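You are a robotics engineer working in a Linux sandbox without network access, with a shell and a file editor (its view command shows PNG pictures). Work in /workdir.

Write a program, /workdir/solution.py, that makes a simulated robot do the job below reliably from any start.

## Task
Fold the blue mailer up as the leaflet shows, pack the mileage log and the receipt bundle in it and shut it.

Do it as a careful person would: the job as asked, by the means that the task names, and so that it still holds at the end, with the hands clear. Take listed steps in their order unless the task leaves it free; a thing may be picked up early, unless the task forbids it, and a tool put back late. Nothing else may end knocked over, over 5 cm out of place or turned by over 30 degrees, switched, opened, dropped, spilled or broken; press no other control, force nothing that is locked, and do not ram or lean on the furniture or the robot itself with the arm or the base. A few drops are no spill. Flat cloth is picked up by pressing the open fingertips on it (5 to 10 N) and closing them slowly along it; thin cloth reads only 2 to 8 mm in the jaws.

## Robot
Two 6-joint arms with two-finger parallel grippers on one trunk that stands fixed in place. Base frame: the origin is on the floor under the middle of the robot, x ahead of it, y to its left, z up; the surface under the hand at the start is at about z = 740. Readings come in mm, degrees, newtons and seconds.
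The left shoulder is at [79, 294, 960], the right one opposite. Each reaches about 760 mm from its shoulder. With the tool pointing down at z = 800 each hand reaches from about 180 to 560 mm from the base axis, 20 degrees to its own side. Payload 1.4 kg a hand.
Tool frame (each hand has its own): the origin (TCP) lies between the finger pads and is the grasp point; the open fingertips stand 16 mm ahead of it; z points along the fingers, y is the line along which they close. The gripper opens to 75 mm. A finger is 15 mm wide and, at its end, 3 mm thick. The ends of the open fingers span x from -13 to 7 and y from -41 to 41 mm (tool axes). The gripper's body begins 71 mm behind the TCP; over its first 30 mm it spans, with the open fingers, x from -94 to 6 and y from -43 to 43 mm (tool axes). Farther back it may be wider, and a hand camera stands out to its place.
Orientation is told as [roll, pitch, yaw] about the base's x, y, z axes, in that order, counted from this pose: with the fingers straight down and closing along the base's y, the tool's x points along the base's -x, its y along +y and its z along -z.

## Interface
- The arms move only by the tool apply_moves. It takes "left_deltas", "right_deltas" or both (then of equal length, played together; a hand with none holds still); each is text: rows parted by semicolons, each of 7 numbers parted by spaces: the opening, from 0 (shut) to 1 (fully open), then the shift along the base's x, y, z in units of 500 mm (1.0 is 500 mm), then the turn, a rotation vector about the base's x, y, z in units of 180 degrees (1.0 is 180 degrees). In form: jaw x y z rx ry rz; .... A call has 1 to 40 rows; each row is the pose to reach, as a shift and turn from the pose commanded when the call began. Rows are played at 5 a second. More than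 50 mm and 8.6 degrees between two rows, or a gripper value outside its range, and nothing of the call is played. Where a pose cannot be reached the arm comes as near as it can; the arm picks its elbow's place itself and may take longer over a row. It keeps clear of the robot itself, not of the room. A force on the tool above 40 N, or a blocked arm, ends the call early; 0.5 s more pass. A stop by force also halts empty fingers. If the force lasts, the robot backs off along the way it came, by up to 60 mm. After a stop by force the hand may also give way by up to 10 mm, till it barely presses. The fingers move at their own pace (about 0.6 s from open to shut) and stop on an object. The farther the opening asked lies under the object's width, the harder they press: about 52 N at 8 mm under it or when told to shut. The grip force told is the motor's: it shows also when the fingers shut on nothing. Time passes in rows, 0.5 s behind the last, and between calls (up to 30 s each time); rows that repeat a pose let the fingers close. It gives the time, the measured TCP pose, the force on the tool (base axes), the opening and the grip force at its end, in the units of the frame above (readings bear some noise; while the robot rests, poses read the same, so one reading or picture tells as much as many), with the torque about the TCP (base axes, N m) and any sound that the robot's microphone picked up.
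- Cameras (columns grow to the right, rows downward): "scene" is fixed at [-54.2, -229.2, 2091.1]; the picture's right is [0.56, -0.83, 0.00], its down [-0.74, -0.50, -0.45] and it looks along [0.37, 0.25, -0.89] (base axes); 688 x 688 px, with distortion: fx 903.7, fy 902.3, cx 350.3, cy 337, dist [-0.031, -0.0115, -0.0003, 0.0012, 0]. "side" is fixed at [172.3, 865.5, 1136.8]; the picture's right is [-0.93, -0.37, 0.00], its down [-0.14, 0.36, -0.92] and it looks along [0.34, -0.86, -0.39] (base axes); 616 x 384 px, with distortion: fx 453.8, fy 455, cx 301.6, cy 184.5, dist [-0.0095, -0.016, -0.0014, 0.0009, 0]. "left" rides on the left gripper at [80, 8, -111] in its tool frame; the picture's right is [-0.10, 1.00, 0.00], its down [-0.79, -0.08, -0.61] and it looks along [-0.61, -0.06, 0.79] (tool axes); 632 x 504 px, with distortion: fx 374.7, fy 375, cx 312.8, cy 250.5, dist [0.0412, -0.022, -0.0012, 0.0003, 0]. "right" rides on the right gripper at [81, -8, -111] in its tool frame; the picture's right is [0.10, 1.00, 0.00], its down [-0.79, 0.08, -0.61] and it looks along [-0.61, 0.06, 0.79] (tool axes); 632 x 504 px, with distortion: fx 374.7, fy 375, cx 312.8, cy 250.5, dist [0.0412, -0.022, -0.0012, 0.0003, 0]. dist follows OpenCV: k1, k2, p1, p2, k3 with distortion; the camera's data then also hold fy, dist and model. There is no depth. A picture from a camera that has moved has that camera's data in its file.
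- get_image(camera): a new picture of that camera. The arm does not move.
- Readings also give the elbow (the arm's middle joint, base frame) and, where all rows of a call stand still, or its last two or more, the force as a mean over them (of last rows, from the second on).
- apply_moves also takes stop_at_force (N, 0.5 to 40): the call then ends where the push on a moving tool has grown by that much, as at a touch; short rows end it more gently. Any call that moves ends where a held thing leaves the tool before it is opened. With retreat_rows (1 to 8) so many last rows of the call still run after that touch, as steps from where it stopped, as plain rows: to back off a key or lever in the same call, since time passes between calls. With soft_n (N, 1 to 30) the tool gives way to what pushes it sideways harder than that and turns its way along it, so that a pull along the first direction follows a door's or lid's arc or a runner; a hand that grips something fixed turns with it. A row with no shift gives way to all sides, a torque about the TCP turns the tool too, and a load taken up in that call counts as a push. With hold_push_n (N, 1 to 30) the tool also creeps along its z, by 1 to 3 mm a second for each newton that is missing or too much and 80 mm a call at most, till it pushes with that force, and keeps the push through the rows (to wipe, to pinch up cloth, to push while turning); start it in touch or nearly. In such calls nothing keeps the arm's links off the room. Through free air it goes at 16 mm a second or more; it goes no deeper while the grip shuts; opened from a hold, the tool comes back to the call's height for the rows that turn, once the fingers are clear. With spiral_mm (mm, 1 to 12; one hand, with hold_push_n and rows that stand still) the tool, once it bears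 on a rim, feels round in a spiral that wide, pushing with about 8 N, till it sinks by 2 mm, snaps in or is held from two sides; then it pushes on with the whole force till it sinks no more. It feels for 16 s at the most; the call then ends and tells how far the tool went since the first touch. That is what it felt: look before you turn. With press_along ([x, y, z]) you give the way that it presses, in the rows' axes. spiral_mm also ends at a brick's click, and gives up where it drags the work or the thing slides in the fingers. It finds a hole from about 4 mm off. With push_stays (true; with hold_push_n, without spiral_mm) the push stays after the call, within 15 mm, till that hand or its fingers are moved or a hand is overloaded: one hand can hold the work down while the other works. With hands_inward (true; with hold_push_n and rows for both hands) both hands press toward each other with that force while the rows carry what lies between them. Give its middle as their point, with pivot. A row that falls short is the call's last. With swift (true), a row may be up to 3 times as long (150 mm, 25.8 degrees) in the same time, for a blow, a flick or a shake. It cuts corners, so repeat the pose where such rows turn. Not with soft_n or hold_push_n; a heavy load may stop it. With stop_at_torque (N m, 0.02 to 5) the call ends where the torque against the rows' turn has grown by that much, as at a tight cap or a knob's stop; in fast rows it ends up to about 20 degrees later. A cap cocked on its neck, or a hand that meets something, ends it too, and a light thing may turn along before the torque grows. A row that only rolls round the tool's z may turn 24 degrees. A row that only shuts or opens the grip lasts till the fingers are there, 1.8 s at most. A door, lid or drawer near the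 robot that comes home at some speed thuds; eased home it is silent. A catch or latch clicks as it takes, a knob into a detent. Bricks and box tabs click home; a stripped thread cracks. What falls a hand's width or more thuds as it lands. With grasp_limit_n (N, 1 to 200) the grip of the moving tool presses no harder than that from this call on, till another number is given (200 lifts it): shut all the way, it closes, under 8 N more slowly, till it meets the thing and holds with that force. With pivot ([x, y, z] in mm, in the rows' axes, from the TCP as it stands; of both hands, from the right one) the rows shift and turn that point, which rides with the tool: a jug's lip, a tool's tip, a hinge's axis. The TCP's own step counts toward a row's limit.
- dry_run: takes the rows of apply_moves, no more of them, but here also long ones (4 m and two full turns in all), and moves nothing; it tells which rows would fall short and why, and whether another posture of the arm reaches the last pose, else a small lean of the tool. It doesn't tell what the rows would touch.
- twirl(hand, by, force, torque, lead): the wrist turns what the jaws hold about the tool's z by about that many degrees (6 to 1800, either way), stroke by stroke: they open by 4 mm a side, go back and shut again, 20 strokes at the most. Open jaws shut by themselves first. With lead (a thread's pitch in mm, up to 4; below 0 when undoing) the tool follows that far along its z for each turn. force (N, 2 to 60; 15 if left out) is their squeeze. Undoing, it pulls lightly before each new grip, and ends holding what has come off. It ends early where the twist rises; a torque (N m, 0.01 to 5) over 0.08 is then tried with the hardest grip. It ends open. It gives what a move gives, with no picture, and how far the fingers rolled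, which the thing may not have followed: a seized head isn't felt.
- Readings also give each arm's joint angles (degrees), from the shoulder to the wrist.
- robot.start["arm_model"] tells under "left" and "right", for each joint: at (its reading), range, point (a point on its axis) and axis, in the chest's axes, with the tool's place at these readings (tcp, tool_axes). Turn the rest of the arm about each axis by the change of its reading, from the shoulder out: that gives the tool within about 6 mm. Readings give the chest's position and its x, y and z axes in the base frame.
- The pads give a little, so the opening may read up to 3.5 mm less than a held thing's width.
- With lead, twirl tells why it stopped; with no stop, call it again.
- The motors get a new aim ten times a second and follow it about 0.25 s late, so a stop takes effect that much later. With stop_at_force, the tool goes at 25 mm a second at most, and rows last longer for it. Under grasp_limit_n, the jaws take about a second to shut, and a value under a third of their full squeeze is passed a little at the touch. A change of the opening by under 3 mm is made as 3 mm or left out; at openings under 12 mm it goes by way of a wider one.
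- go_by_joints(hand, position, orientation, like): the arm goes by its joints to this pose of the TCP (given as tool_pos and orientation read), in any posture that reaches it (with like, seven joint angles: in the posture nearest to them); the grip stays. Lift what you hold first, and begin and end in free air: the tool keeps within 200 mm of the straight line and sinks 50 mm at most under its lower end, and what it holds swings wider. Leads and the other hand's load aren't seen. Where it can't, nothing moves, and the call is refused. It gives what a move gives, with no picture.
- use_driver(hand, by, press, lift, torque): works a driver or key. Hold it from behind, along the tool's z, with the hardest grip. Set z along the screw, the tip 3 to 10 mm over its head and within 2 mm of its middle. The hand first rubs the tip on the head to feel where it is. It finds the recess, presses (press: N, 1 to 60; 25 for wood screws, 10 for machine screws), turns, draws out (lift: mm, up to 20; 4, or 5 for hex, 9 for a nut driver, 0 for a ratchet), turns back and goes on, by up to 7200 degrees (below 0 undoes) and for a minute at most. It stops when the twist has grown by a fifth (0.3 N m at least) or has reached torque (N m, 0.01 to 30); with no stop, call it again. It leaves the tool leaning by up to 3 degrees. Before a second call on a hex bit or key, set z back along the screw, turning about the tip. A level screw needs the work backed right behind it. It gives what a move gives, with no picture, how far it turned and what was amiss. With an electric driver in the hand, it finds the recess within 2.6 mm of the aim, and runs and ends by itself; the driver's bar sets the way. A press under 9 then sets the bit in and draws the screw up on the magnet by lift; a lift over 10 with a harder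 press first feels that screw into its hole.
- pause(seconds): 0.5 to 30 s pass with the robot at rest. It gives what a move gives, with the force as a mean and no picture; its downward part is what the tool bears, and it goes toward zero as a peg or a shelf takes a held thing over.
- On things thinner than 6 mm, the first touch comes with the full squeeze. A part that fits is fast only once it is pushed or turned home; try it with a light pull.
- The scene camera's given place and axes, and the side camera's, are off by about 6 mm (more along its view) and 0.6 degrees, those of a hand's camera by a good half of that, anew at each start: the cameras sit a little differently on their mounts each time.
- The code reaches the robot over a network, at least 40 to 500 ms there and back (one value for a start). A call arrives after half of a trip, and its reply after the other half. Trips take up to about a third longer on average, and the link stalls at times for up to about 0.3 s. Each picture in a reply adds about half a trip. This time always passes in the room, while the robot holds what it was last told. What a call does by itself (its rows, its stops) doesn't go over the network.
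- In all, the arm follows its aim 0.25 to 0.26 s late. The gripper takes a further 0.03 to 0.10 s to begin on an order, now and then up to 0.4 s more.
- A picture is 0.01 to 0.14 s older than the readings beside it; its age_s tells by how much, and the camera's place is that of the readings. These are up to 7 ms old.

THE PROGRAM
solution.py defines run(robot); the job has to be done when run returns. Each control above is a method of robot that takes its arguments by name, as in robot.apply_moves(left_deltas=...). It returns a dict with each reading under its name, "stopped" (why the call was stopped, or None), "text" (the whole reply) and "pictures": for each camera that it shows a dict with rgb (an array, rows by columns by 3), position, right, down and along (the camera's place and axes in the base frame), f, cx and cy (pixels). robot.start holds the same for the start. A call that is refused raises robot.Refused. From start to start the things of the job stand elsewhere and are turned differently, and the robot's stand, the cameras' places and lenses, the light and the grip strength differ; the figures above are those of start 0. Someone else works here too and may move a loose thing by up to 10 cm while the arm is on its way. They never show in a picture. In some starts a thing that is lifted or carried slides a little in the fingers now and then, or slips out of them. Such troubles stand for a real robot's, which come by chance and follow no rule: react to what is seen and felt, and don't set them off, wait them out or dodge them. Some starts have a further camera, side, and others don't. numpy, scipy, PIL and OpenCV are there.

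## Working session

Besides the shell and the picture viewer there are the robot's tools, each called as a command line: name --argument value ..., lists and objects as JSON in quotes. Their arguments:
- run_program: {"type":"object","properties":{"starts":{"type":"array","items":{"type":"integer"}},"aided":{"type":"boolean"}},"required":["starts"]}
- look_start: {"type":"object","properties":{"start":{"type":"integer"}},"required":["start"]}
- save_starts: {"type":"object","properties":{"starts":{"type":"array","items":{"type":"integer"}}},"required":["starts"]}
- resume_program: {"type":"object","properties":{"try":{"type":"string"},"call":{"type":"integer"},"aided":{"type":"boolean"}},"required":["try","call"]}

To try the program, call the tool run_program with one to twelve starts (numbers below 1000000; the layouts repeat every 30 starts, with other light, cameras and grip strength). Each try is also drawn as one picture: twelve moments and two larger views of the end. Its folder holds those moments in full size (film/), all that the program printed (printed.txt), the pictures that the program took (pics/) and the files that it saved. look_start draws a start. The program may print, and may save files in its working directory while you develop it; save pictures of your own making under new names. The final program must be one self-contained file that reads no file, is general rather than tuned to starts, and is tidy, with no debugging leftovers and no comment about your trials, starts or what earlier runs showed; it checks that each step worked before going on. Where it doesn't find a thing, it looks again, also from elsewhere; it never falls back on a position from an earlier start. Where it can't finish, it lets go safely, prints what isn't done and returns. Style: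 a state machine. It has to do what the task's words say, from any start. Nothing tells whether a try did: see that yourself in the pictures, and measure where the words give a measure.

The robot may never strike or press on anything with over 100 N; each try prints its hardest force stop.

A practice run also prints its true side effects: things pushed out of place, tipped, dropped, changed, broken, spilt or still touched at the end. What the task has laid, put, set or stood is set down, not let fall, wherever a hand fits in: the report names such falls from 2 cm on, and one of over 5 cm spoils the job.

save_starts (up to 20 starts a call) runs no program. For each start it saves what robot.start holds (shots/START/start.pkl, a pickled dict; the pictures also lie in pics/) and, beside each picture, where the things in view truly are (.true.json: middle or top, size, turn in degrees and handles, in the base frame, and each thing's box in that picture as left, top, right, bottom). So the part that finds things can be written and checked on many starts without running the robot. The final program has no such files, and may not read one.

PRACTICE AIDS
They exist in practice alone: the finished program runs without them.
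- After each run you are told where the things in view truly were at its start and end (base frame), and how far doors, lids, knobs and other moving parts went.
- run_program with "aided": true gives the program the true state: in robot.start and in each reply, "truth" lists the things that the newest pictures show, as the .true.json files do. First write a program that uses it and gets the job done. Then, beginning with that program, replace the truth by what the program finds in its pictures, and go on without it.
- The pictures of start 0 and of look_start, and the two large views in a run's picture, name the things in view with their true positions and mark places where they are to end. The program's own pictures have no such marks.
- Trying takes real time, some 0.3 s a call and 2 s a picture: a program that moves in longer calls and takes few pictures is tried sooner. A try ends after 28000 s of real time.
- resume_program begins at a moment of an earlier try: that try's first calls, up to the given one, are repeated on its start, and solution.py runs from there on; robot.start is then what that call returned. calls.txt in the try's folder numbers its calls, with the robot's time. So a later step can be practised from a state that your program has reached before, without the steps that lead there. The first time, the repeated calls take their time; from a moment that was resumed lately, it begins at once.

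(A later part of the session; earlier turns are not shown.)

```bash
cd /workdir; cat src/a_geom.py src/b_mailer.py
```

```text
import functools
import itertools
import math
import re
from collections import namedtuple

import cv2
import numpy as np
from numpy.linalg import inv, norm
from scipy.spatial import ConvexHull
from scipy.spatial.distance import cdist

TABLE = 740.0
HANDS = ('left', 'right')
OTHER = {'left': 'right', 'right': 'left'}
SIDE = {'left': 1, 'right': -1}
EX, EY, EZ = np.eye(3)


class Trouble(Exception):
    """A step did not work out."""


# ---------------------------------------------------------------- geometry (mm, degrees)

def sin(a):
    return math.sin(math.radians(a))


def cos(a):
    return math.cos(math.radians(a))


def unit(v):
    v = np.asarray(v, float)
    return v / norm(v, axis=-1, keepdims=True)


def rot(vector):
    return cv2.Rodrigues(np.radians(np.asarray(vector, float)))[0]


def rotvec(R):
    return np.degrees(cv2.Rodrigues(np.ascontiguousarray(R[:3, :3]))[0].ravel())


def frame(R=None, p=None):
    M = np.eye(4)
    if R is not None:
        M[:3, :3] = R
    if p is not None:
        M[:3, 3] = p
    return M


def about(point, vector):
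    R = rot(vector)
    return frame(R, point - R @ point)


def put(M, points):
    return np.asarray(points, float) @ M[:3, :3].T + M[:3, 3]


def between(A, B, s):
    return frame(rot(s * rotvec(B[:3, :3] @ A[:3, :3].T)) @ A[:3, :3], A[:3, 3] + s * (B[:3, 3] - A[:3, 3]))


def blend(table, key):
    """Interpolates between the rows of a table."""
    return np.array([np.interp(key, list(table), column) for column in zip(*table.values())])


def apart(A, B):
    return norm(A[:3, 3] - B[:3, 3]), norm(rotvec(A[:3, :3] @ B[:3, :3].T))


def heading(v):
    return math.degrees(math.atan2(v[1], v[0]))


def flat(x, y, yaw, z=TABLE):
    return frame(rot(EZ * yaw), [x, y, z])


def squared_up(R):
    u, _, vt = np.linalg.svd(R)
    return u @ vt


DOWN = np.diag([-1.0, 1.0, -1.0])


def from_rpy(rpy):
    return rot(EZ * rpy[2]) @ rot(EY * rpy[1]) @ rot(EX * rpy[0]) @ DOWN


def to_rpy(pose):
    R = pose[:3, :3] @ DOWN
    return [heading(R[2, [2, 1]]), -math.degrees(math.asin(R[2, 0])), heading(R[:, 0])]


# ---------------------------------------------------------------- arm

JOINTS = [0, 1, 3, 4, 5, 6]
SERVO_STIFFNESS = np.array([80, 80, 80, 10, 10, 10.0])  # N m per radian
TIP = np.array([1.0, 0.0, 16.0])


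class Arm:
    """Kinematics of one arm as its motors read it."""

    def __init__(self, model, chest):
        self.at = np.array(model['at'], float)[JOINTS]
        self.limits = np.array(model['range'], float)[JOINTS]
        self.points = np.array(model['point'], float)[JOINTS] + chest
        self.axes = unit(np.array(model['axis'], float)[JOINTS])
        self.tool = frame(squared_up(np.array(model['tool_axes'], float).T), np.array(model['tcp']) + chest)

    def chain(self, q):
        """Tool pose, and a point on and the direction of each joint's axis."""
        M, points, axes = np.eye(4), [], []
        for point, axis, turn in zip(self.points, self.axes, q - self.at):
            points.append(put(M, point))
            axes.append(M[:3, :3] @ axis)
            M = M @ about(point, axis * turn)
        return M @ self.tool, np.array(points), np.array(axes)

    def forward(self, q):
        return self.chain(q)[0]

    def solve(self, pose, near):
        """Joint angles for a pose, and what is left of the error."""
        best = self.descend(pose, near)
        for swing in (-60, 60):
            if best[1] > 0.5:
                best = min(best, self.descend(pose, np.array([near[0], 10, 120, swing, 45, 0])), key=lambda found: found[1])
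        return best

    def descend(self, pose, q):
        for _ in range(40):
            M, points, axes = self.chain(q)
            error = np.r_[pose[:3, 3] - M[:3, 3], 200 * np.radians(rotvec(pose[:3, :3] @ M[:3, :3].T))]
            if np.abs(error).max() < 0.03:
                break
            J = np.vstack([np.cross(axes, M[:3, 3] - points).T, 200 * axes.T])
            step = np.degrees(np.linalg.solve(J.T @ J + 25 * np.eye(6), J.T @ error))
            q = np.clip(q + step * min(1, 25 / np.abs(step).max()), *self.limits.T)
        return q, norm(error)

    def spare(self, q):
        """Degrees left to the nearest joint limit."""
        return np.minimum(q - self.limits[:, 0], self.limits[:, 1] - q).min()

    def give(self, q, force, at):
        """How far the soft joints give way while the tool's point `at` pushes with a force."""
        M, points, axes = self.chain(q)
        return np.degrees(np.cross(axes, put(M, at) - points) @ force / 1000 / SERVO_STIFFNESS)


# ---------------------------------------------------------------- mailer
# Its frame: origin under the middle of the base, x toward the lid, y to the left, z up.

CARD = 3.0
WALL_X, WALL_H = 46.5, 55.0
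EAR_Y, OUTER_Y, TOP_Y, INNER_Y, STRIP_END = 79.9, 83.3, 138.3, 145.2, 198.0
LID_X, TUCK_X, WING_Y = 101.5, 191.0, 72.0

# hinge: a point of the crease; out: the way the panel runs from it; cuts: its cut edges, counterclockwise.
Panel = namedtuple('Panel', 'parent hinge out outline cuts')


def both_sides(half):
    return [(x, -y) for x, y in half[::-1] if y] + half


def build_panels():
    panels = {}

    def add(name, parent, hinge, out, cuts, sx=1, sy=1):
        cuts = [np.array(cut, float)[::sx * sy] * [sx, sy] for cut in cuts[::sx * sy]]
        panels[name] = Panel(parent, np.array([hinge[0] * sx, hinge[1] * sy, CARD / 2]),
                             np.array([out[0] * sx, out[1] * sy, 0.0]), np.vstack(cuts), cuts)

    def corners(*points):
        return [[p] for p in points]

    add('base', None, (0, 0), (1, 0),
        corners((WALL_X, -OUTER_Y), (WALL_X, OUTER_Y), (-WALL_X, OUTER_Y), (-WALL_X, -OUTER_Y)))
    rim = both_sides([(90.7, 0), (91.5, 4.2), (93.8, 7.8), (97.3, 10.1), (101.5, 11), (101.5, EAR_Y)])
    add('front wall', 'base', (WALL_X, 0), (1, 0), [[(WALL_X, -EAR_Y)], rim, [(WALL_X, EAR_Y)]], sx=-1)
    add('back wall', 'base', (WALL_X, 0), (1, 0),
        corners((WALL_X, -EAR_Y), (LID_X, -EAR_Y), (LID_X, EAR_Y), (WALL_X, EAR_Y)))
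    add('lid', 'back wall', (LID_X, 0), (1, 0),
        corners((LID_X, -WING_Y), (TUCK_X, -WING_Y), (TUCK_X, WING_Y), (LID_X, WING_Y)))
    add('tuck flap', 'lid', (TUCK_X, 0), (1, 0),
        [both_sides([(241, 43), (238.7, 53), (233.5, 60.5), (226, 65.4), (217, 67), (TUCK_X, 67)])])
    ear = [(99.3, EAR_Y), (98.6, 97), (84, 122), (54, 122), (50, 118), (50, EAR_Y)]
    wing = [(185.3, WING_Y), (170, 117.5), (143, 117.5), (135, 112.5), (128, 107.5), (121, 101.8), (115.5, 96.3),
            (111, 90.5), (107.8, 85.5), (105.6, 79), (104.8, WING_Y)]
    for hand, s in SIDE.items():
        add(hand + ' front ear', 'front wall', (0, EAR_Y), (0, 1), [ear], sx=-1, sy=s)
        add(hand + ' back ear', 'back wall', (0, EAR_Y), (0, 1), [ear], sy=s)
        add(hand + ' lid wing', 'lid', (0, WING_Y), (0, 1), [wing], sy=s)
        add(hand + ' outer wall', 'base', (0, OUTER_Y), (0, 1),
            [[(48, OUTER_Y), (48, TOP_Y)], [(-48, TOP_Y), (-48, OUTER_Y)]], sy=s)
        add(hand + ' wall top', hand + ' outer wall', (0, TOP_Y), (0, 1),
            [[(44, TOP_Y), (44, INNER_Y)], [(-44, INNER_Y), (-44, TOP_Y)]], sy=s)
        add(hand + ' inner wall', hand + ' wall top', (0, INNER_Y), (0, 1),
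            [[(44, INNER_Y), (41, STRIP_END), (11, STRIP_END)], [(-11, STRIP_END), (-41, STRIP_END), (-44, INNER_Y)]],
            sy=s)
    return panels


PANELS = build_panels()
NAMES = list(PANELS)
CREASES = NAMES[1:]


def lineage(name):
    return [] if name == 'base' else lineage(PANELS[name].parent) + [name]


def unfolded(angles):
    """Each panel's pose in the mailer's frame, given the fold angles by name."""
    poses = {'base': np.eye(4)}
    for name in CREASES:
        panel = PANELS[name]
        poses[name] = poses[panel.parent] @ about(panel.hinge, np.cross(panel.out, EZ) * angles.get(name, 0))
    return poses


def edge_samples(spacing=4.0):
    """Points along all cut edges of the flat blank: panel number, place, outward direction."""
    which, places, outward = [], [], []
    slots = [np.array([(-11, s * 76.3 - 2.5), (-11, s * 76.3 + 2.5), (11, s * 76.3 + 2.5), (11, s * 76.3 - 2.5),
                       (-11, s * 76.3 - 2.5)]) for s in (1, -1)]
    for k, name in enumerate(NAMES):
        for cut in slots if name == 'base' else PANELS[name].cuts:
            for a, b in zip(cut, cut[1:]):
                n = max(1, int(norm(b - a) / spacing))
                for i in range(n):
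                    which.append(k)
                    places.append([*(a + (b - a) * (i + 0.5) / n), CARD / 2])
                    outward.append(np.cross([*unit(b - a), 0], EZ))
    return np.array(which), np.array(places), np.array(outward)


def panel_map():
    """The flat blank at two pixels a millimetre, each pixel holding its panel's number (255 outside)."""
    image = np.full((1000, 1000), 255, np.uint8)
    for k, name in enumerate(NAMES):
        cv2.fillPoly(image, [np.round((PANELS[name].outline + 250) * 2).astype(np.int32)], k)
    return image


EDGE_PANEL, EDGE_PLACE, EDGE_OUT = edge_samples()
PANEL_MAP = panel_map()
CARRIED = np.array([[crease in lineage(name) for crease in CREASES] for name in NAMES], int)


def panel_at(points):
    index = np.clip(np.round((points[..., :2] + 250) * 2), 0, 999).astype(int)
    return PANEL_MAP[index[..., 1], index[..., 0]]


def first_hit(poses, eye, targets):
    """For rays from the eye: the share of the way to each target at which they meet a panel, and which."""
    share, which = np.full(len(targets), np.inf), np.full(len(targets), -1)
    for k, name in enumerate(NAMES):
        back = inv(poses[name])
        start, way = put(back, eye), (targets - eye) @ back[:3, :3].T
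        s = (CARD / 2 - start[2]) / np.where(np.abs(way[:, 2]) < 1e-6, 1e-6, way[:, 2])
        hit = (s > 0) & (s < share) & (panel_at(start + way * s[:, None]) == k)
        share[hit], which[hit] = s[hit], k
    return share, which



def face_samples(step=10):
    places = np.mgrid[-100:241:step, -195:196:step].reshape(2, -1).T.astype(float)
    places = places[panel_at(places) != 255]
    return np.r_[panel_at(places), EDGE_PANEL[::2]], np.vstack([np.c_[places, [CARD / 2] * len(places)], EDGE_PLACE[::2]])


FACE_PANEL, FACE_PLACE = face_samples()


def card_points(angles):
    """Points all over the card, in the mailer's frame."""
    poses = np.array(list(unfolded(angles).values()))[FACE_PANEL]
    return np.einsum('nij,nj->ni', poses[:, :3, :3], FACE_PLACE) + poses[:, :3, 3]


def fold_axes(name, angle):
    """At a fold angle: the way the panel runs from its crease and the way it folds, in its parent's frame."""
    out = PANELS[name].out
    return out * cos(angle) + EZ * sin(angle), EZ * cos(angle) - out * sin(angle)


def crease_moment(name, angle):
    """N mm that it takes to fold a crease this far."""
    length = {'wall': 160 if 'outer' not in name and 'inner' not in name else 92, 'lid': 144, 'flap': 134, 'ear': 49,
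              'wing': 80, 'top': 88}[name.split()[-1]]
    return 1.3 * length * max(0, min(1, angle / 15))
```

```bash
cd /workdir; cat src/c_vision.py
```

```text
# ---------------------------------------------------------------- pictures

class Picture:
    def __init__(self, name, data):
        self.name, self.rgb = name, np.asarray(data['rgb'])
        self.pose = frame(squared_up(np.array([data['right'], data['down'], data['along']], float).T), data['position'])
        self.focal = np.array([data['f'], data.get('fy', data['f'])], float)
        self.centre = np.array([data['cx'], data['cy']], float)
        self.dist = np.array(data.get('dist', [0] * 5), float)
        r, g, b = np.moveaxis(self.rgb.astype(np.float32), 2, 0)
        light = 2 * b + g + r
        self.blue = cv2.GaussianBlur((2 * b - g - r - 0.04 * light) / (cv2.GaussianBlur(light, (0, 0), 3) + 40),
                                     (0, 0), 0.7)
        self.hidden = np.zeros(self.blue.shape, np.uint8)
        self.joints = self.mount = self.width = None

    def project(self, points):
        """Pixels of points given in the camera's own axes."""
        z = np.maximum(points[..., 2], 1e-3)
        x, y = points[..., 0] / z, points[..., 1] / z
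        k1, k2, p1, p2, k3 = self.dist
        r2 = np.minimum(x * x + y * y, 2.0)
        g = 1 + r2 * (k1 + r2 * (k2 + r2 * k3))
        return self.centre + self.focal * np.stack([x * g + 2 * p1 * x * y + p2 * (r2 + 2 * x * x),
                                                    y * g + 2 * p2 * x * y + p1 * (r2 + 2 * y * y)], -1)

    def shows(self, pixels, margin=4):
        h, w = self.blue.shape
        inside = np.all((pixels > margin) & (pixels < [w - 1 - margin, h - 1 - margin]), -1)
        index = np.clip(pixels, 0, [w - 1, h - 1]).astype(int)
        return inside & (self.hidden[index[..., 1], index[..., 0]] == 0)

    def hide(self, hulls, grow=15):
        """Marks what lies behind convex bodies, given in the camera's axes."""
        mask = np.zeros_like(self.hidden)
        for hull in hulls:
            if hull[:, 2].min() > 5:
                cv2.fillConvexPoly(mask, cv2.convexHull(np.clip(self.project(hull), -3e3, 3e3).astype(np.int32)), 1)
        self.hidden |= cv2.dilate(mask, np.ones((grow, grow), np.uint8))


def sample(image, pixels):
    pixels = pixels.astype(np.float32)
    return cv2.remap(image, pixels[..., 0], pixels[..., 1], cv2.INTER_LINEAR, borderMode=cv2.BORDER_REPLICATE)


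def edge_response(image, pixels, normals, radius):
    """How much the image falls off across each edge at offsets from -radius to radius, and its value beyond."""
    offsets = np.arange(-radius - 2, radius + 3.0)
    line = pixels[:, None] + normals[:, None] * offsets[:, None]
    along = (normals[:, ::-1] * [-2, 2])[:, None]
    profile = (sample(image, line - along) + sample(image, line) + sample(image, line + along)) / 3
    beyond = (profile[:, 3:-1] + profile[:, 4:]) / 2
    return (profile[:, :-4] + profile[:, 1:-3]) / 2 - beyond, np.minimum(profile[:, 3:-1], profile[:, 4:])


def find_edges(image, pixels, normals, radii):
    """Offset of the best step from blue to not blue along each normal, and whether there is one."""
    radius = int(radii.max()) + 1
    step, beyond = edge_response(image, pixels, normals, radius)
    far = np.arange(-radius, radius + 1) / radii[:, None]
    score = np.where((np.abs(far) <= 1) & (beyond < 0.16), np.minimum(step, 0.3) * (1 - 0.5 * far ** 2), 0)
    score[:, 1:-1] *= (step[:, 1:-1] >= step[:, :-2]) & (step[:, 1:-1] >= step[:, 2:])
    best, rows = score[:, 1:-1].argmax(1) + 1, np.arange(len(pixels))
    a, b, c = step[rows, best - 1], step[rows, best], step[rows, best + 1]
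    return best - radius + np.clip(0.5 * (a - c) / np.minimum(a - 2 * b + c, -1e-6), -1, 1), score[rows, best] > 0.05


def hand_hulls(width):
    """The fingers, their carriage, the motor and the camera as convex bodies in the tool's frame."""
    finger = [(6, 0, 16), (6, 2, 16), (-5, 0, 16), (-5, 2, 16), (6, 0, -58), (6, 24, -58), (-70, 0, -45), (-70, 18, -45),
              (-94, 0, -60), (-94, 24, -60)]

    def block(xs, ys, zs):
        return np.array([(x, y, z) for x in xs for y in ys for z in zs], float)

    half = max(43, width / 2 + 24)
    return [(np.array(finger, float) + [0, width / 2, 0]) * [1, s, 1] for s in (1, -1)] + [
        block((6, -94), (-half, half), (-58, -82)), block((-12, -76), (-32, 32), (-82, -200)),
        block((-12, 96), (-18, 18), (-98, -130))]


def find_fingertips(picture, camera):
    """Pairs of a fingertip (tool's frame) and its pixel, found by the finger's outline."""
    light = cv2.GaussianBlur(np.log(picture.rgb[..., 1:].astype(np.float32).sum(2) + 40), (0, 0), 0.8)
    found, back = [], inv(camera)
    shifts = np.stack(np.meshgrid(np.arange(-18, 18.1, 0.5), np.arange(-18, 18.1, 0.5)), -1).reshape(-1, 2)
    for s in (1, -1):
        corners = np.array([(5.5, 6.8, -7), (5.5, 1.7, 16), (5.5, 0, 16), (-4.5, 0, 16), (-19, 0, 1)])
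        corners = (corners + [0, picture.width / 2, 0]) * [1, s, 1]
        outline = picture.project(put(back, corners))
        score = 0
        for a, b, n in zip(outline, outline[1:], (8, 3, 4, 4)):
            normal = unit((b - a)[::-1] * [-s, s])
            at = shifts[:, None] + a + (b - a) * ((np.arange(n) + 0.5) / n)[:, None]
            score = score + np.clip(sample(light, at + 1.2 * normal) - sample(light, at - 1.2 * normal), -0.1, 0.6).sum(1)
        if score.max() > 3.5:
            found.append((corners[2], outline[2] + shifts[score.argmax()]))
    return found


def find_blank(picture, camera, xs, ys, yaws):
    """Best place (x, y, yaw) of the flat blank's outline on the blue in a picture, and how well it fits."""
    step, pad = 4.0, 64
    grid = np.stack(np.meshgrid(np.arange(xs[0] - pad * step, xs[1] + pad * step + 1, step),
                                np.arange(ys[0] - pad * step, ys[1] + pad * step + 1, step), indexing='ij'), -1)
    seen = put(inv(camera), np.dstack([grid, np.full(grid.shape[:2], TABLE + CARD)]))
    pixels = picture.project(seen)
    r, g, b = np.moveaxis(sample(cv2.GaussianBlur(picture.rgb, (0, 0), 1), pixels).astype(np.float32), 2, 0)
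    known = picture.shows(pixels) & (seen[..., 2] > 20)
    blue = known & (sample(picture.blue, pixels) > 0.14) & (b > 50)
    green = known & ~blue & (g > r + 0.08 * g) & (g > 0.93 * b) & (g > 30)
    local = np.stack(np.meshgrid(*[np.arange(-pad, pad + 1) * step] * 2, indexing='ij'), -1)
    best = (-np.inf, None)
    for yaw in yaws:
        inside = (panel_at(local @ rot(EZ * yaw)[:2, :2]) != 255).astype(np.uint8)
        rim = cv2.dilate(inside, np.ones((9, 9), np.uint8)) - inside
        score = cv2.matchTemplate(blue.astype(np.float32) - green, inside.astype(np.float32) - rim, cv2.TM_CCORR)
        i, j = np.unravel_index(score.argmax(), score.shape)
        if score[i, j] / inside.sum() > best[0]:
            best = (score[i, j] / inside.sum(), flat(xs[0] + i * step, ys[0] + j * step, yaw))
    return best[1], best[0]


# ---------------------------------------------------------------- what the robot believes

Edges = namedtuple('Edges', 'panel world pixels normals gradient')


class Belief:
    """A Kalman filter over the arms' and cameras' errors, the mailer's place and its fold angles."""

    OFFSETS = {'left': slice(0, 6), 'right': slice(15, 21)}
    FOOT = {'left': slice(6, 9), 'right': slice(21, 24)}
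    MOUNT = {'left': slice(9, 15), 'right': slice(24, 30), 'scene': slice(30, 36)}
    PLACE, FOLDS = slice(36, 42), slice(42, 42 + len(CREASES))

    def __init__(self, arms):
        self.arms = arms
        per_arm = [2.2] * 6 + [3] * 3 + [3, 3, 8] + [0.3] * 3
        spread = np.array(per_arm * 2 + [6, 6, 18, 0.5, 0.5, 0.5] + [1] * 6 + [0.1] * len(CREASES))
        self.x, self.cov = np.zeros(len(spread)), np.diag(spread ** 2.0)
        self.anchor, self.root, self.last_joints = np.eye(4), 'base', {}

    def root_pose(self):
        change = self.x[self.PLACE]
        return frame(rot(change[3:]) @ self.anchor[:3, :3], self.anchor[:3, 3] + change[:3])

    def mailer(self):
        return self.root_pose() @ inv(unfolded(self.angles())[self.root])

    def put_root(self, pose, spread=None):
        self.anchor, self.x[self.PLACE] = pose, 0
        if spread is not None:
            self.cov[self.PLACE], self.cov[:, self.PLACE] = 0, 0
            self.loosen(self.PLACE, spread)

    def hang_from(self, name):
        """From now on the other panels' places follow from this one's."""
        self.put_root(self.mailer() @ unfolded(self.angles())[name])
        self.root = name

    def lay_mailer(self, shift, turn, pose=None):
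        """The mailer lies on the table, about where it was believed to be."""
        pose, self.root = self.mailer() if pose is None else pose, 'base'
        self.put_root(flat(*pose[:2, 3], heading(pose[:3, 0])), [shift, shift, 0.05, 0.05, 0.05, turn])

    def angles(self):
        return dict(zip(CREASES, self.x[self.FOLDS]))

    def angle(self, name):
        return self.x[self.FOLDS][CREASES.index(name)]

    def spread(self, name):
        return math.sqrt(np.diag(self.cov)[self.FOLDS][CREASES.index(name)])

    def expect(self, name, angle, spread):
        i = self.FOLDS.start + CREASES.index(name)
        self.x[i], self.cov[i], self.cov[:, i] = angle, 0, 0
        self.cov[i, i] = spread ** 2

    def loosen(self, part, spread):
        self.cov[part, part] += np.diag(np.square(spread))

    def tool(self, hand, joints):
        return frame(p=self.x[self.FOOT[hand]]) @ self.arms[hand].forward(joints + self.x[self.OFFSETS[hand]])

    def joints_for(self, hand, pose, near):
        offsets = self.x[self.OFFSETS[hand]]
        q, error = self.arms[hand].solve(frame(p=-self.x[self.FOOT[hand]]) @ pose, near + offsets)
        return q - offsets, error

    def mount_error(self, name):
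        error = self.x[self.MOUNT[name]]
        return frame(rot(error[3:]), error[:3])

    def camera(self, picture):
        if picture.name in HANDS:
            return self.tool(picture.name, picture.joints) @ picture.mount @ self.mount_error(picture.name)
        return picture.pose @ self.mount_error(picture.name)

    def update(self, J, residual, noise):
        gain = self.cov @ J.T @ inv(J @ self.cov @ J.T + np.eye(len(J)) * noise ** 2)
        self.x = self.x + gain @ residual
        self.cov = self.cov - gain @ J @ self.cov

    def see_fingertips(self, picture):
        part = self.MOUNT[picture.name]
        for tip, pixel in find_fingertips(picture, picture.mount @ self.mount_error(picture.name)):
            def shown(error):
                return picture.project(put(inv(picture.mount @ frame(rot(error[3:]), error[:3])), tip))
            J, error = np.zeros((2, len(self.x))), self.x[part]
            J[:, part] = np.array([(shown(error + 0.01 * e) - shown(error)) / 0.01 for e in np.eye(6)]).T
            miss = pixel - shown(error)
            if miss @ inv(J @ self.cov @ J.T + np.eye(2)) @ miss < 16:
                self.update(J, miss, 1.0)

    def edges(self, picture, camera, mailer, angles):
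        """The cut edges that should show as the end of a blue face."""
        poses = {name: mailer @ pose for name, pose in unfolded(angles).items()}
        stack, eye = np.array([poses[name] for name in NAMES])[EDGE_PANEL], camera[:3, 3]
        middle = np.einsum('nij,nj->ni', stack[:, :3, :3], EDGE_PLACE) + stack[:, :3, 3]
        out = np.einsum('nij,nj->ni', stack[:, :3, :3], EDGE_OUT)
        sight = unit(eye - middle)
        facing = np.sum(stack[:, :3, 2] * sight, 1)
        face = stack[:, :3, 2] * np.sign(facing)[:, None]
        world, back = middle + face * CARD / 2, inv(camera)
        local = put(back, world)
        pixels = picture.project(local)
        motion = np.stack([picture.project(local + 0.1 * back[:3, k]) - pixels for k in range(3)], -1) / 0.1
        along = np.einsum('nij,nj->ni', motion, np.cross(face, out))
        normals = unit(along[:, ::-1] * [-1, 1] + 1e-9)
        gradient = np.einsum('ni,nij->nj', normals, motion)
        sign = np.sign(np.sum(gradient * out, 1))[:, None]
        normals, gradient = normals * sign, gradient * sign
        cut_shows = -CARD * np.sum(gradient * face, 1) > 2
        clear = first_hit(poses, eye, middle - 1.5 * out)[1] == EDGE_PANEL
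        share, _ = first_hit(poses, eye, world + 4 * unit(gradient))
        ok = clear & (np.isinf(share) | cut_shows & (share > 1.02)) & (np.abs(facing) > 0.15)
        ok &= (local[:, 2] > 30) & picture.shows(pixels)
        return Edges(EDGE_PANEL[ok], world[ok], pixels[ok], normals[ok], gradient[ok]), poses

    def edge_jacobian(self, picture, camera, edges, poses):
        """How far each edge moves along its normal, in pixels, with each part of the state."""
        J = np.zeros((len(edges.panel), len(self.x)))

        def turning(points, axes):
            return np.radians(np.einsum('nk,njk->nj', edges.gradient, np.cross(axes, edges.world[:, None] - points)))

        J[:, self.MOUNT[picture.name]] = -np.c_[edges.gradient @ camera[:3, :3], turning(camera[:3, 3], camera[:3, :3].T)]
        if picture.name in HANDS:
            _, points, axes = self.arms[picture.name].chain(picture.joints + self.x[self.OFFSETS[picture.name]])
            J[:, self.OFFSETS[picture.name]] = -turning(points, axes)
            J[:, self.FOOT[picture.name]] = -edges.gradient
        J[:, self.PLACE] = np.c_[edges.gradient, turning(poses[self.root][:3, 3], np.eye(3))]
        hinges = np.array([put(poses[name], PANELS[name].hinge) for name in CREASES])
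        axes = np.array([poses[name][:3, :3] @ np.cross(PANELS[name].out, EZ) for name in CREASES])
        J[:, self.FOLDS] = turning(hinges, axes) * (CARRIED[edges.panel] - CARRIED[NAMES.index(self.root)])
        return J

    def see_mailer(self, picture, reach=30, prior=None):
        """Fits the mailer's edges to a picture. Returns per panel how many edge points were due and were met."""
        if picture.name in HANDS:
            moved = np.abs(picture.joints - self.last_joints.get(picture.name, picture.joints))
            self.loosen(self.OFFSETS[picture.name], 0.04 + 0.15 * np.tanh(moved / 15))
            self.last_joints[picture.name] = picture.joints
        prior, weight, cov = (self.x if prior is None else prior), inv(self.cov), self.cov
        for limit in reach * np.array([1, 0.8, 0.6, 0.45, 0.3, 0.2, 0.15, 0.1, 0.1]):
            camera = self.camera(picture)
            edges, poses = self.edges(picture, camera, self.mailer(), self.angles())
            if len(edges.panel) < 10:
                self.x = prior
                return np.zeros(len(NAMES)), np.zeros(len(NAMES))
            J = self.edge_jacobian(picture, camera, edges, poses)
            radii = np.clip(2.5 * np.sqrt(np.sum(J @ self.cov * J, 1)), 4, max(limit, 4))
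            offsets, found = find_edges(picture.blue, edges.pixels, edges.normals, radii)
            found &= picture.shows(edges.pixels + offsets[:, None] * edges.normals)
            step, scale = np.zeros(len(prior)), np.maximum(1, radii / 5)
            for _ in range(4):
                w = found / (1 + ((offsets - J @ step) / scale) ** 2) / (1.5 * scale) ** 2
                cov = inv(weight + J.T @ (J * w[:, None]))
                step = cov @ (J.T @ (w * offsets) + weight @ (prior - self.x))
            self.x = self.x + step
        self.cov = (cov + cov.T) / 2
        self.put_root(self.root_pose())
        met = found & (np.abs(offsets - J @ step) < 2)
        return np.bincount(edges.panel, minlength=len(NAMES)), np.bincount(edges.panel[met], minlength=len(NAMES))
```

```bash
cd /workdir; cat src/d_rig.py
```

```text
# ---------------------------------------------------------------- the robot

FULL_WIDTH = 75.0
# pose: where the tool truly is to be; width: the opening in mm; loads: pairs of a force that it exerts and where.
Way = namedtuple('Way', 'pose width loads', defaults=(None, ()))
# What the motors are told.
Order = namedtuple('Order', 'pose width joints')


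def rows_between(a, b, step, turn):
    count = max(1, math.ceil(max(np.max(np.divide(apart(a[hand].pose, b[hand].pose), [step, turn])) for hand in a) - 1e-6))
    return [{hand: Order(between(a[hand].pose, b[hand].pose, s), *(u + s * (v - u) for u, v in zip(a[hand][1:], b[hand][1:])))
             for hand in a} for s in np.arange(1, count + 1) / count]


def row_text(start, order):
    shift, turn = order.pose[:3, 3] - start.pose[:3, 3], rotvec(order.pose[:3, :3] @ start.pose[:3, :3].T)
    return ' '.join(f'{v:.6f}' for v in (np.clip(order.width / FULL_WIDTH, 0, 1), *shift / 500, *turn / 180))


def aim(place, z, x=None, y=None, at=TIP):
    """Tool pose with its point `at` on a place, pointing along z, its x or y as near as can be to the one given."""
    z = unit(z)
    y = unit(np.cross(z, x if y is None else np.cross(y, z)))
    R = np.array([np.cross(y, z), y, z]).T
    return frame(R, np.asarray(place, float) - R @ at)


def lean(tilt, toward, camera):
    """A hand with the fingers down and its camera toward one heading, then tilted toward another."""
    upright = aim([0, 0, 0], -EZ, x=[cos(camera), sin(camera), 0])[:3, :3]
    return rot(tilt * np.array([-sin(toward), cos(toward), 0])) @ upright


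def pad(finger, width):
    """The end of one finger's pad in the tool's frame."""
    return TIP + [0, finger * width / 2, 0]


def shifted(way, by):
    return way._replace(pose=frame(p=by) @ way.pose, loads=())


def raised(way, height):
    return shifted(way, height * EZ)


def drawn_back(way, length):
    return shifted(way, -length * way.pose[:3, 2])


def pressing(way, force):
    return way._replace(loads=[(np.asarray(force, float), TIP)])


def thrusting(way, force):
    return pressing(way, force * way.pose[:3, 2])


def grid(*ranges, step=20):
    axes = [np.linspace(a, b, 1 + math.ceil((b - a) / step)) for a, b in ranges]
    return np.stack(np.meshgrid(*axes), -1).reshape(-1, len(ranges))


TRUNK = np.vstack([grid((160, 160), (-440, 440), (790, 850)), grid((60, 160), (-440, 440), (850, 850))])


@functools.cache
def hand_planes(width):
    return [np.unique(ConvexHull(hull).equations.round(4), axis=0) for hull in hand_hulls(width)]


@functools.cache
def hand_points(width):
    return np.vstack([a + (b - a) * s for hull in hand_hulls(width) for a in hull for b in hull
                      for s in (0, 0.25, 0.5)]).round()[::2]


@functools.cache
def finger_points(width):
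    return np.vstack([np.linspace(a, b, 50) for hull in hand_hulls(width)[:2] for a, b in itertools.combinations(hull, 2)])


def hand_gap(pose, width, points):
    """How far a hand stays from a cloud of points."""
    local = put(inv(pose), points)
    local = local[np.abs(local - [0, 0, -90]).max(1) < 190]
    return min((local @ planes[:, :3].T + planes[:, 3]).max(1).min(initial=90) for planes in hand_planes(round(width)))


class Rig:
    """Moves the hands to true poses and keeps the belief up to date."""

    def __init__(self, robot):
        self.robot, self.reading = robot, robot.start
        chest = np.array(robot.start['chest position'], float).round()
        self.arms = {hand: Arm(robot.start['arm_model'][hand], chest) for hand in HANDS}
        self.belief = Belief(self.arms)
        self.holder, self.held, self.room, self.clicks = None, None, np.zeros((0, 3)), 0
        self.told = {hand: Order(self.read_pose(hand), FULL_WIDTH, self.joints(hand)) for hand in HANDS}
        self.goal = {hand: Way(self.tool(hand), FULL_WIDTH) for hand in HANDS}
        self.astray = set(HANDS)  # hands whose commanded pose is only roughly known

    def listen(self, reply):
        self.clicks += sum(line.count('click') for line in reply['text'].splitlines() if line.startswith('heard'))
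        return reply

    def read_pose(self, hand):
        return frame(from_rpy(self.reading[hand + '_orientation']), self.reading[hand + '_tool_pos'])

    def joints(self, hand):
        return self.arms[hand].solve(self.read_pose(hand), np.array(self.reading[hand + '_joint angles'])[JOINTS])[0]

    def width(self, hand):
        return self.reading[hand + '_width']

    def tool(self, hand):
        return self.belief.tool(hand, self.joints(hand))

    def order_for(self, hand, way, last):
        """What to command so that the soft arm comes to lie as the way asks."""
        q, error = self.belief.joints_for(hand, way.pose, last.joints)
        if error > 2 or self.arms[hand].spare(q) < 1:
            raise Trouble(f'the {hand} hand cannot reach {way.pose[:3, 3].round()}')
        q = q + sum(self.arms[hand].give(q, force, at) for force, at in way.loads)
        return Order(self.arms[hand].forward(q), last.width if way.width is None else way.width, q)

    def move(self, step=12, turn=5, hold=0, **paths):
        """Takes one hand or both through lists of ways, by at most `step` mm and `turn` degrees a row."""
        orders = [{hand: self.told[hand] for hand in paths}]
        for i in range(max(map(len, paths.values()))):
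            orders.append({hand: self.order_for(hand, ways[min(i, len(ways) - 1)], orders[-1][hand])
                           for hand, ways in paths.items()})
        for hand, ways in paths.items():
            self.goal[hand] = ways[-1]._replace(width=orders[-1][hand].width)
        rows = [row for a, b in zip(orders, orders[1:]) for row in rows_between(a, b, step, turn)] + orders[-1:] * hold
        hitches = 0
        while rows:
            played, why = self.play(rows[:40])
            rows = rows[played:]
            if why:
                hitches += 1
                if hitches > 3 or not self.harmless(why, paths):
                    self.goal.update({hand: Way(self.tool(hand), self.told[hand].width) for hand in paths})
                    raise Trouble(f'a move was cut short: {why}')
                for hand in set(HANDS) - set(paths):
                    if self.goal[hand].loads:
                        self.move(**{hand: [self.goal[hand]]})
                rows = rows_between({hand: self.told[hand] for hand in paths}, rows[0], 12, 5) + rows[1:]

    def harmless(self, why, moving):
        """Whether to go on after a stop: card slid out of fingers that only push it, or the resting hand felt a jolt."""
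        hand = re.search(r'\((\w+) hand\)', why)
        return hand and (hand[1] != self.holder if 'left the tool' in why else hand[1] not in moving)

    def play(self, rows):
        """One call. Returns how many rows are done and why it stopped, if it did."""
        rest = {hand: self.measured(hand) for hand in HANDS}
        self.reading = self.listen(self.robot.apply_moves(**{
            hand + '_deltas': ';'.join(row_text(self.told[hand], row[hand]) for row in rows) for hand in rows[0]}))
        self.told.update(rows[-1])
        if self.holder:
            self.belief.put_root(self.tool(self.holder) @ self.held)
        why, done = self.reading['stopped'], len(rows)
        if why:
            # A stop sets the aim of both hands to where they are.
            row = re.search(r'row (\d+)', why)
            done = min(done, int(row[1]) if row else 1) - 1
            self.told.update({hand: self.measured(hand)._replace(width=rows[done][hand].width) if hand in rows[0]
                              else rest[hand] for hand in HANDS})
            self.astray = set(HANDS)
        elif 'out of reach' in self.reading['text']:
            self.astray |= set(rows[0])
            why = 'out of reach'
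        return done, why

    def measured(self, hand):
        return Order(self.read_pose(hand), self.told[hand].width, self.joints(hand))

    def reaches(self, hand, way, spare=3):
        q, error = self.belief.joints_for(hand, way.pose, self.told[hand].joints)
        return error < 0.5 and self.arms[hand].spare(q) > spare and hand_gap(self.arms[hand].forward(q), way.width or 0, TRUNK) > 25

    def arm_points(self, hand, q):
        """Points along the forearm and the wrist."""
        joints = self.arms[hand].chain(q + self.belief.x[Belief.OFFSETS[hand]])[1]
        return np.vstack([np.linspace(joints[2], joints[3], 7), joints[4:]])

    def route_gap(self, hand, route, width, things):
        """The least room that hand and arm have on the way, leaving out where it begins and ends."""
        other = OTHER[hand]
        beside = put(self.tool(other), hand_points(round(self.told[other].width)))
        other_arm, gaps = self.arm_points(other, self.told[other].joints), []
        for q in route:
            pose, arm = self.belief.tool(hand, q), self.arm_points(hand, q)
            gaps.append(min(hand_gap(pose, width, things), hand_gap(self.arms[hand].forward(q), width, TRUNK) - 16,
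                            hand_gap(pose, width, beside) - 14, hand_gap(pose, width, other_arm) - 55,
                            put(pose, hand_points(round(width)))[:, 2].min() - TABLE,
                            cdist(arm, things).min() - 45, cdist(arm, beside).min() - 55, cdist(arm, other_arm).min() - 100))
        return np.min(np.array(gaps) - np.minimum(0, np.minimum(gaps[0], gaps[-1]) - 16))

    def card(self):
        return put(self.belief.mailer(), card_points(self.belief.angles()))

    def route(self, hand, way):
        """Ways through the air that take an empty hand there, round whatever is in between."""
        here = self.goal[hand]._replace(loads=())
        way = way._replace(width=here.width if way.width is None else way.width, loads=())
        things = np.vstack([self.card(), self.room])
        outward = [0, SIDE[hand], 0.6]
        detours = [lambda w: w, lambda w: drawn_back(w, 70), lambda w: raised(w, 90),
                   lambda w: shifted(drawn_back(w, 40), np.multiply(outward, 100)), lambda w: raised(drawn_back(w, 70), 130)]
        pairs = sorted(itertools.product(range(len(detours)), repeat=2), key=sum)
        best = (-np.inf, None)
        for stops in ([[detours[a](here), detours[b](way)] for a, b in pairs]
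                      + [[detours[a](here), self.parked(hand), detours[b](way)] for a, b in pairs]):
            route = [self.told[hand].joints]
            try:
                for stop in stops + [way]:
                    q = self.order_for(hand, stop, Order(None, 0, route[-1])).joints
                    route += list(np.linspace(route[-1], q, 1 + math.ceil(np.abs(q - route[-1]).max() / 5 - 0.01))[1:])
            except Trouble:
                continue
            gap = self.route_gap(hand, route, max(here.width, way.width), things)
            if gap > best[0]:
                best = (gap, route)
            if gap > 14:
                break
        return [Way(self.belief.tool(hand, q), way.width) for q in best[1][1:]] + [way] if best[0] > 0 else []

    def go(self, hand, way):
        route = self.route(hand, way)
        if not route:
            raise Trouble(f'the {hand} hand finds no clear way to {way.pose[:3, 3].round()}')
        self.move(step=40, turn=8, **{hand: route})

    def go_any(self, hand, ways):
        """Goes to the first of the ways that can be reached."""
        for way in ways:
            if self.reaches(hand, way) and self.route(hand, way):
                return self.go(hand, way)
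        raise Trouble(f'the {hand} hand finds no clear way to {ways[0].pose[:3, 3].round()}')

    def parked(self, hand):
        return Way(frame(lean(0, 0, 180 + SIDE[hand] * 30), [270, SIDE[hand] * 430, 950]))

    def park(self, *hands):
        for hand in hands:
            self.go(hand, self.parked(hand))
            if hand in self.astray:
                pose, _, q = self.told[hand]
                self.reading = self.robot.go_by_joints(hand=hand, position=pose[:3, 3].tolist(), orientation=to_rpy(pose),
                                                       like=np.insert(q, 2, 0).tolist())
                self.astray.discard(hand)

    def at(self, place, R, width=None, point=TIP):
        """A way given in the mailer's frame."""
        return Way(self.belief.mailer() @ frame(R, np.asarray(place, float) - R @ point), width)

    def against(self, name, angle, spot, R, gap=0, angles=None):
        """The way in which shut fingers, turned as R in the mailer's frame, push a panel to an angle from outside.
        The spot is a point of the panel as it lies flat."""
        panel = unfolded({**self.belief.angles(), **(angles or {}), name: angle})[name]
        pose = frame(R, put(panel, [*spot, 0]) - R @ TIP)
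        points = put(inv(panel) @ pose, finger_points(0))
        points = points[(panel_at(points) == NAMES.index(name)) & (points[:, 2] < 30)]
        first = points[points[:, 2].argmax()]
        pose = self.belief.mailer() @ frame(p=-panel[:3, 2] * (first[2] + gap)) @ pose
        lever = (first - PANELS[name].hinge) @ PANELS[name].out
        force = self.belief.mailer()[:3, :3] @ panel[:3, 2] * crease_moment(name, angle) / lever
        return Way(pose, 0, [] if gap else [(force, TIP)])

    def carry(self, *poses, **pace):
        """Takes the held mailer through poses."""
        self.move(**pace, **{self.holder: [Way(pose @ inv(self.held)) for pose in poses]})

    def look(self, camera, reach=25):
        seen = self.belief.see_mailer(self.picture(camera), reach)
        self.carry_with(self.holder)
        return seen

    def carry_with(self, hand, panel=None):
        self.belief.hang_from(panel or self.belief.root)
        self.holder, self.held = hand, inv(self.tool(hand)) @ self.belief.root_pose() if hand else None

    def picture(self, camera):
        picture = Picture(camera, self.listen(self.robot.get_image(camera=camera))['pictures'][camera])
        if camera in HANDS:
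            picture.mount = inv(self.read_pose(camera)) @ picture.pose
            picture.joints, picture.width = self.joints(camera), self.width(camera)
        back = inv(self.belief.camera(picture))
        for hand in HANDS:
            hulls = hand_hulls(self.width(hand))[:3 if hand == camera else None]
            picture.hide([put(back @ self.tool(hand), hull) for hull in hulls], 15 if camera in HANDS else 7)
        return picture
```

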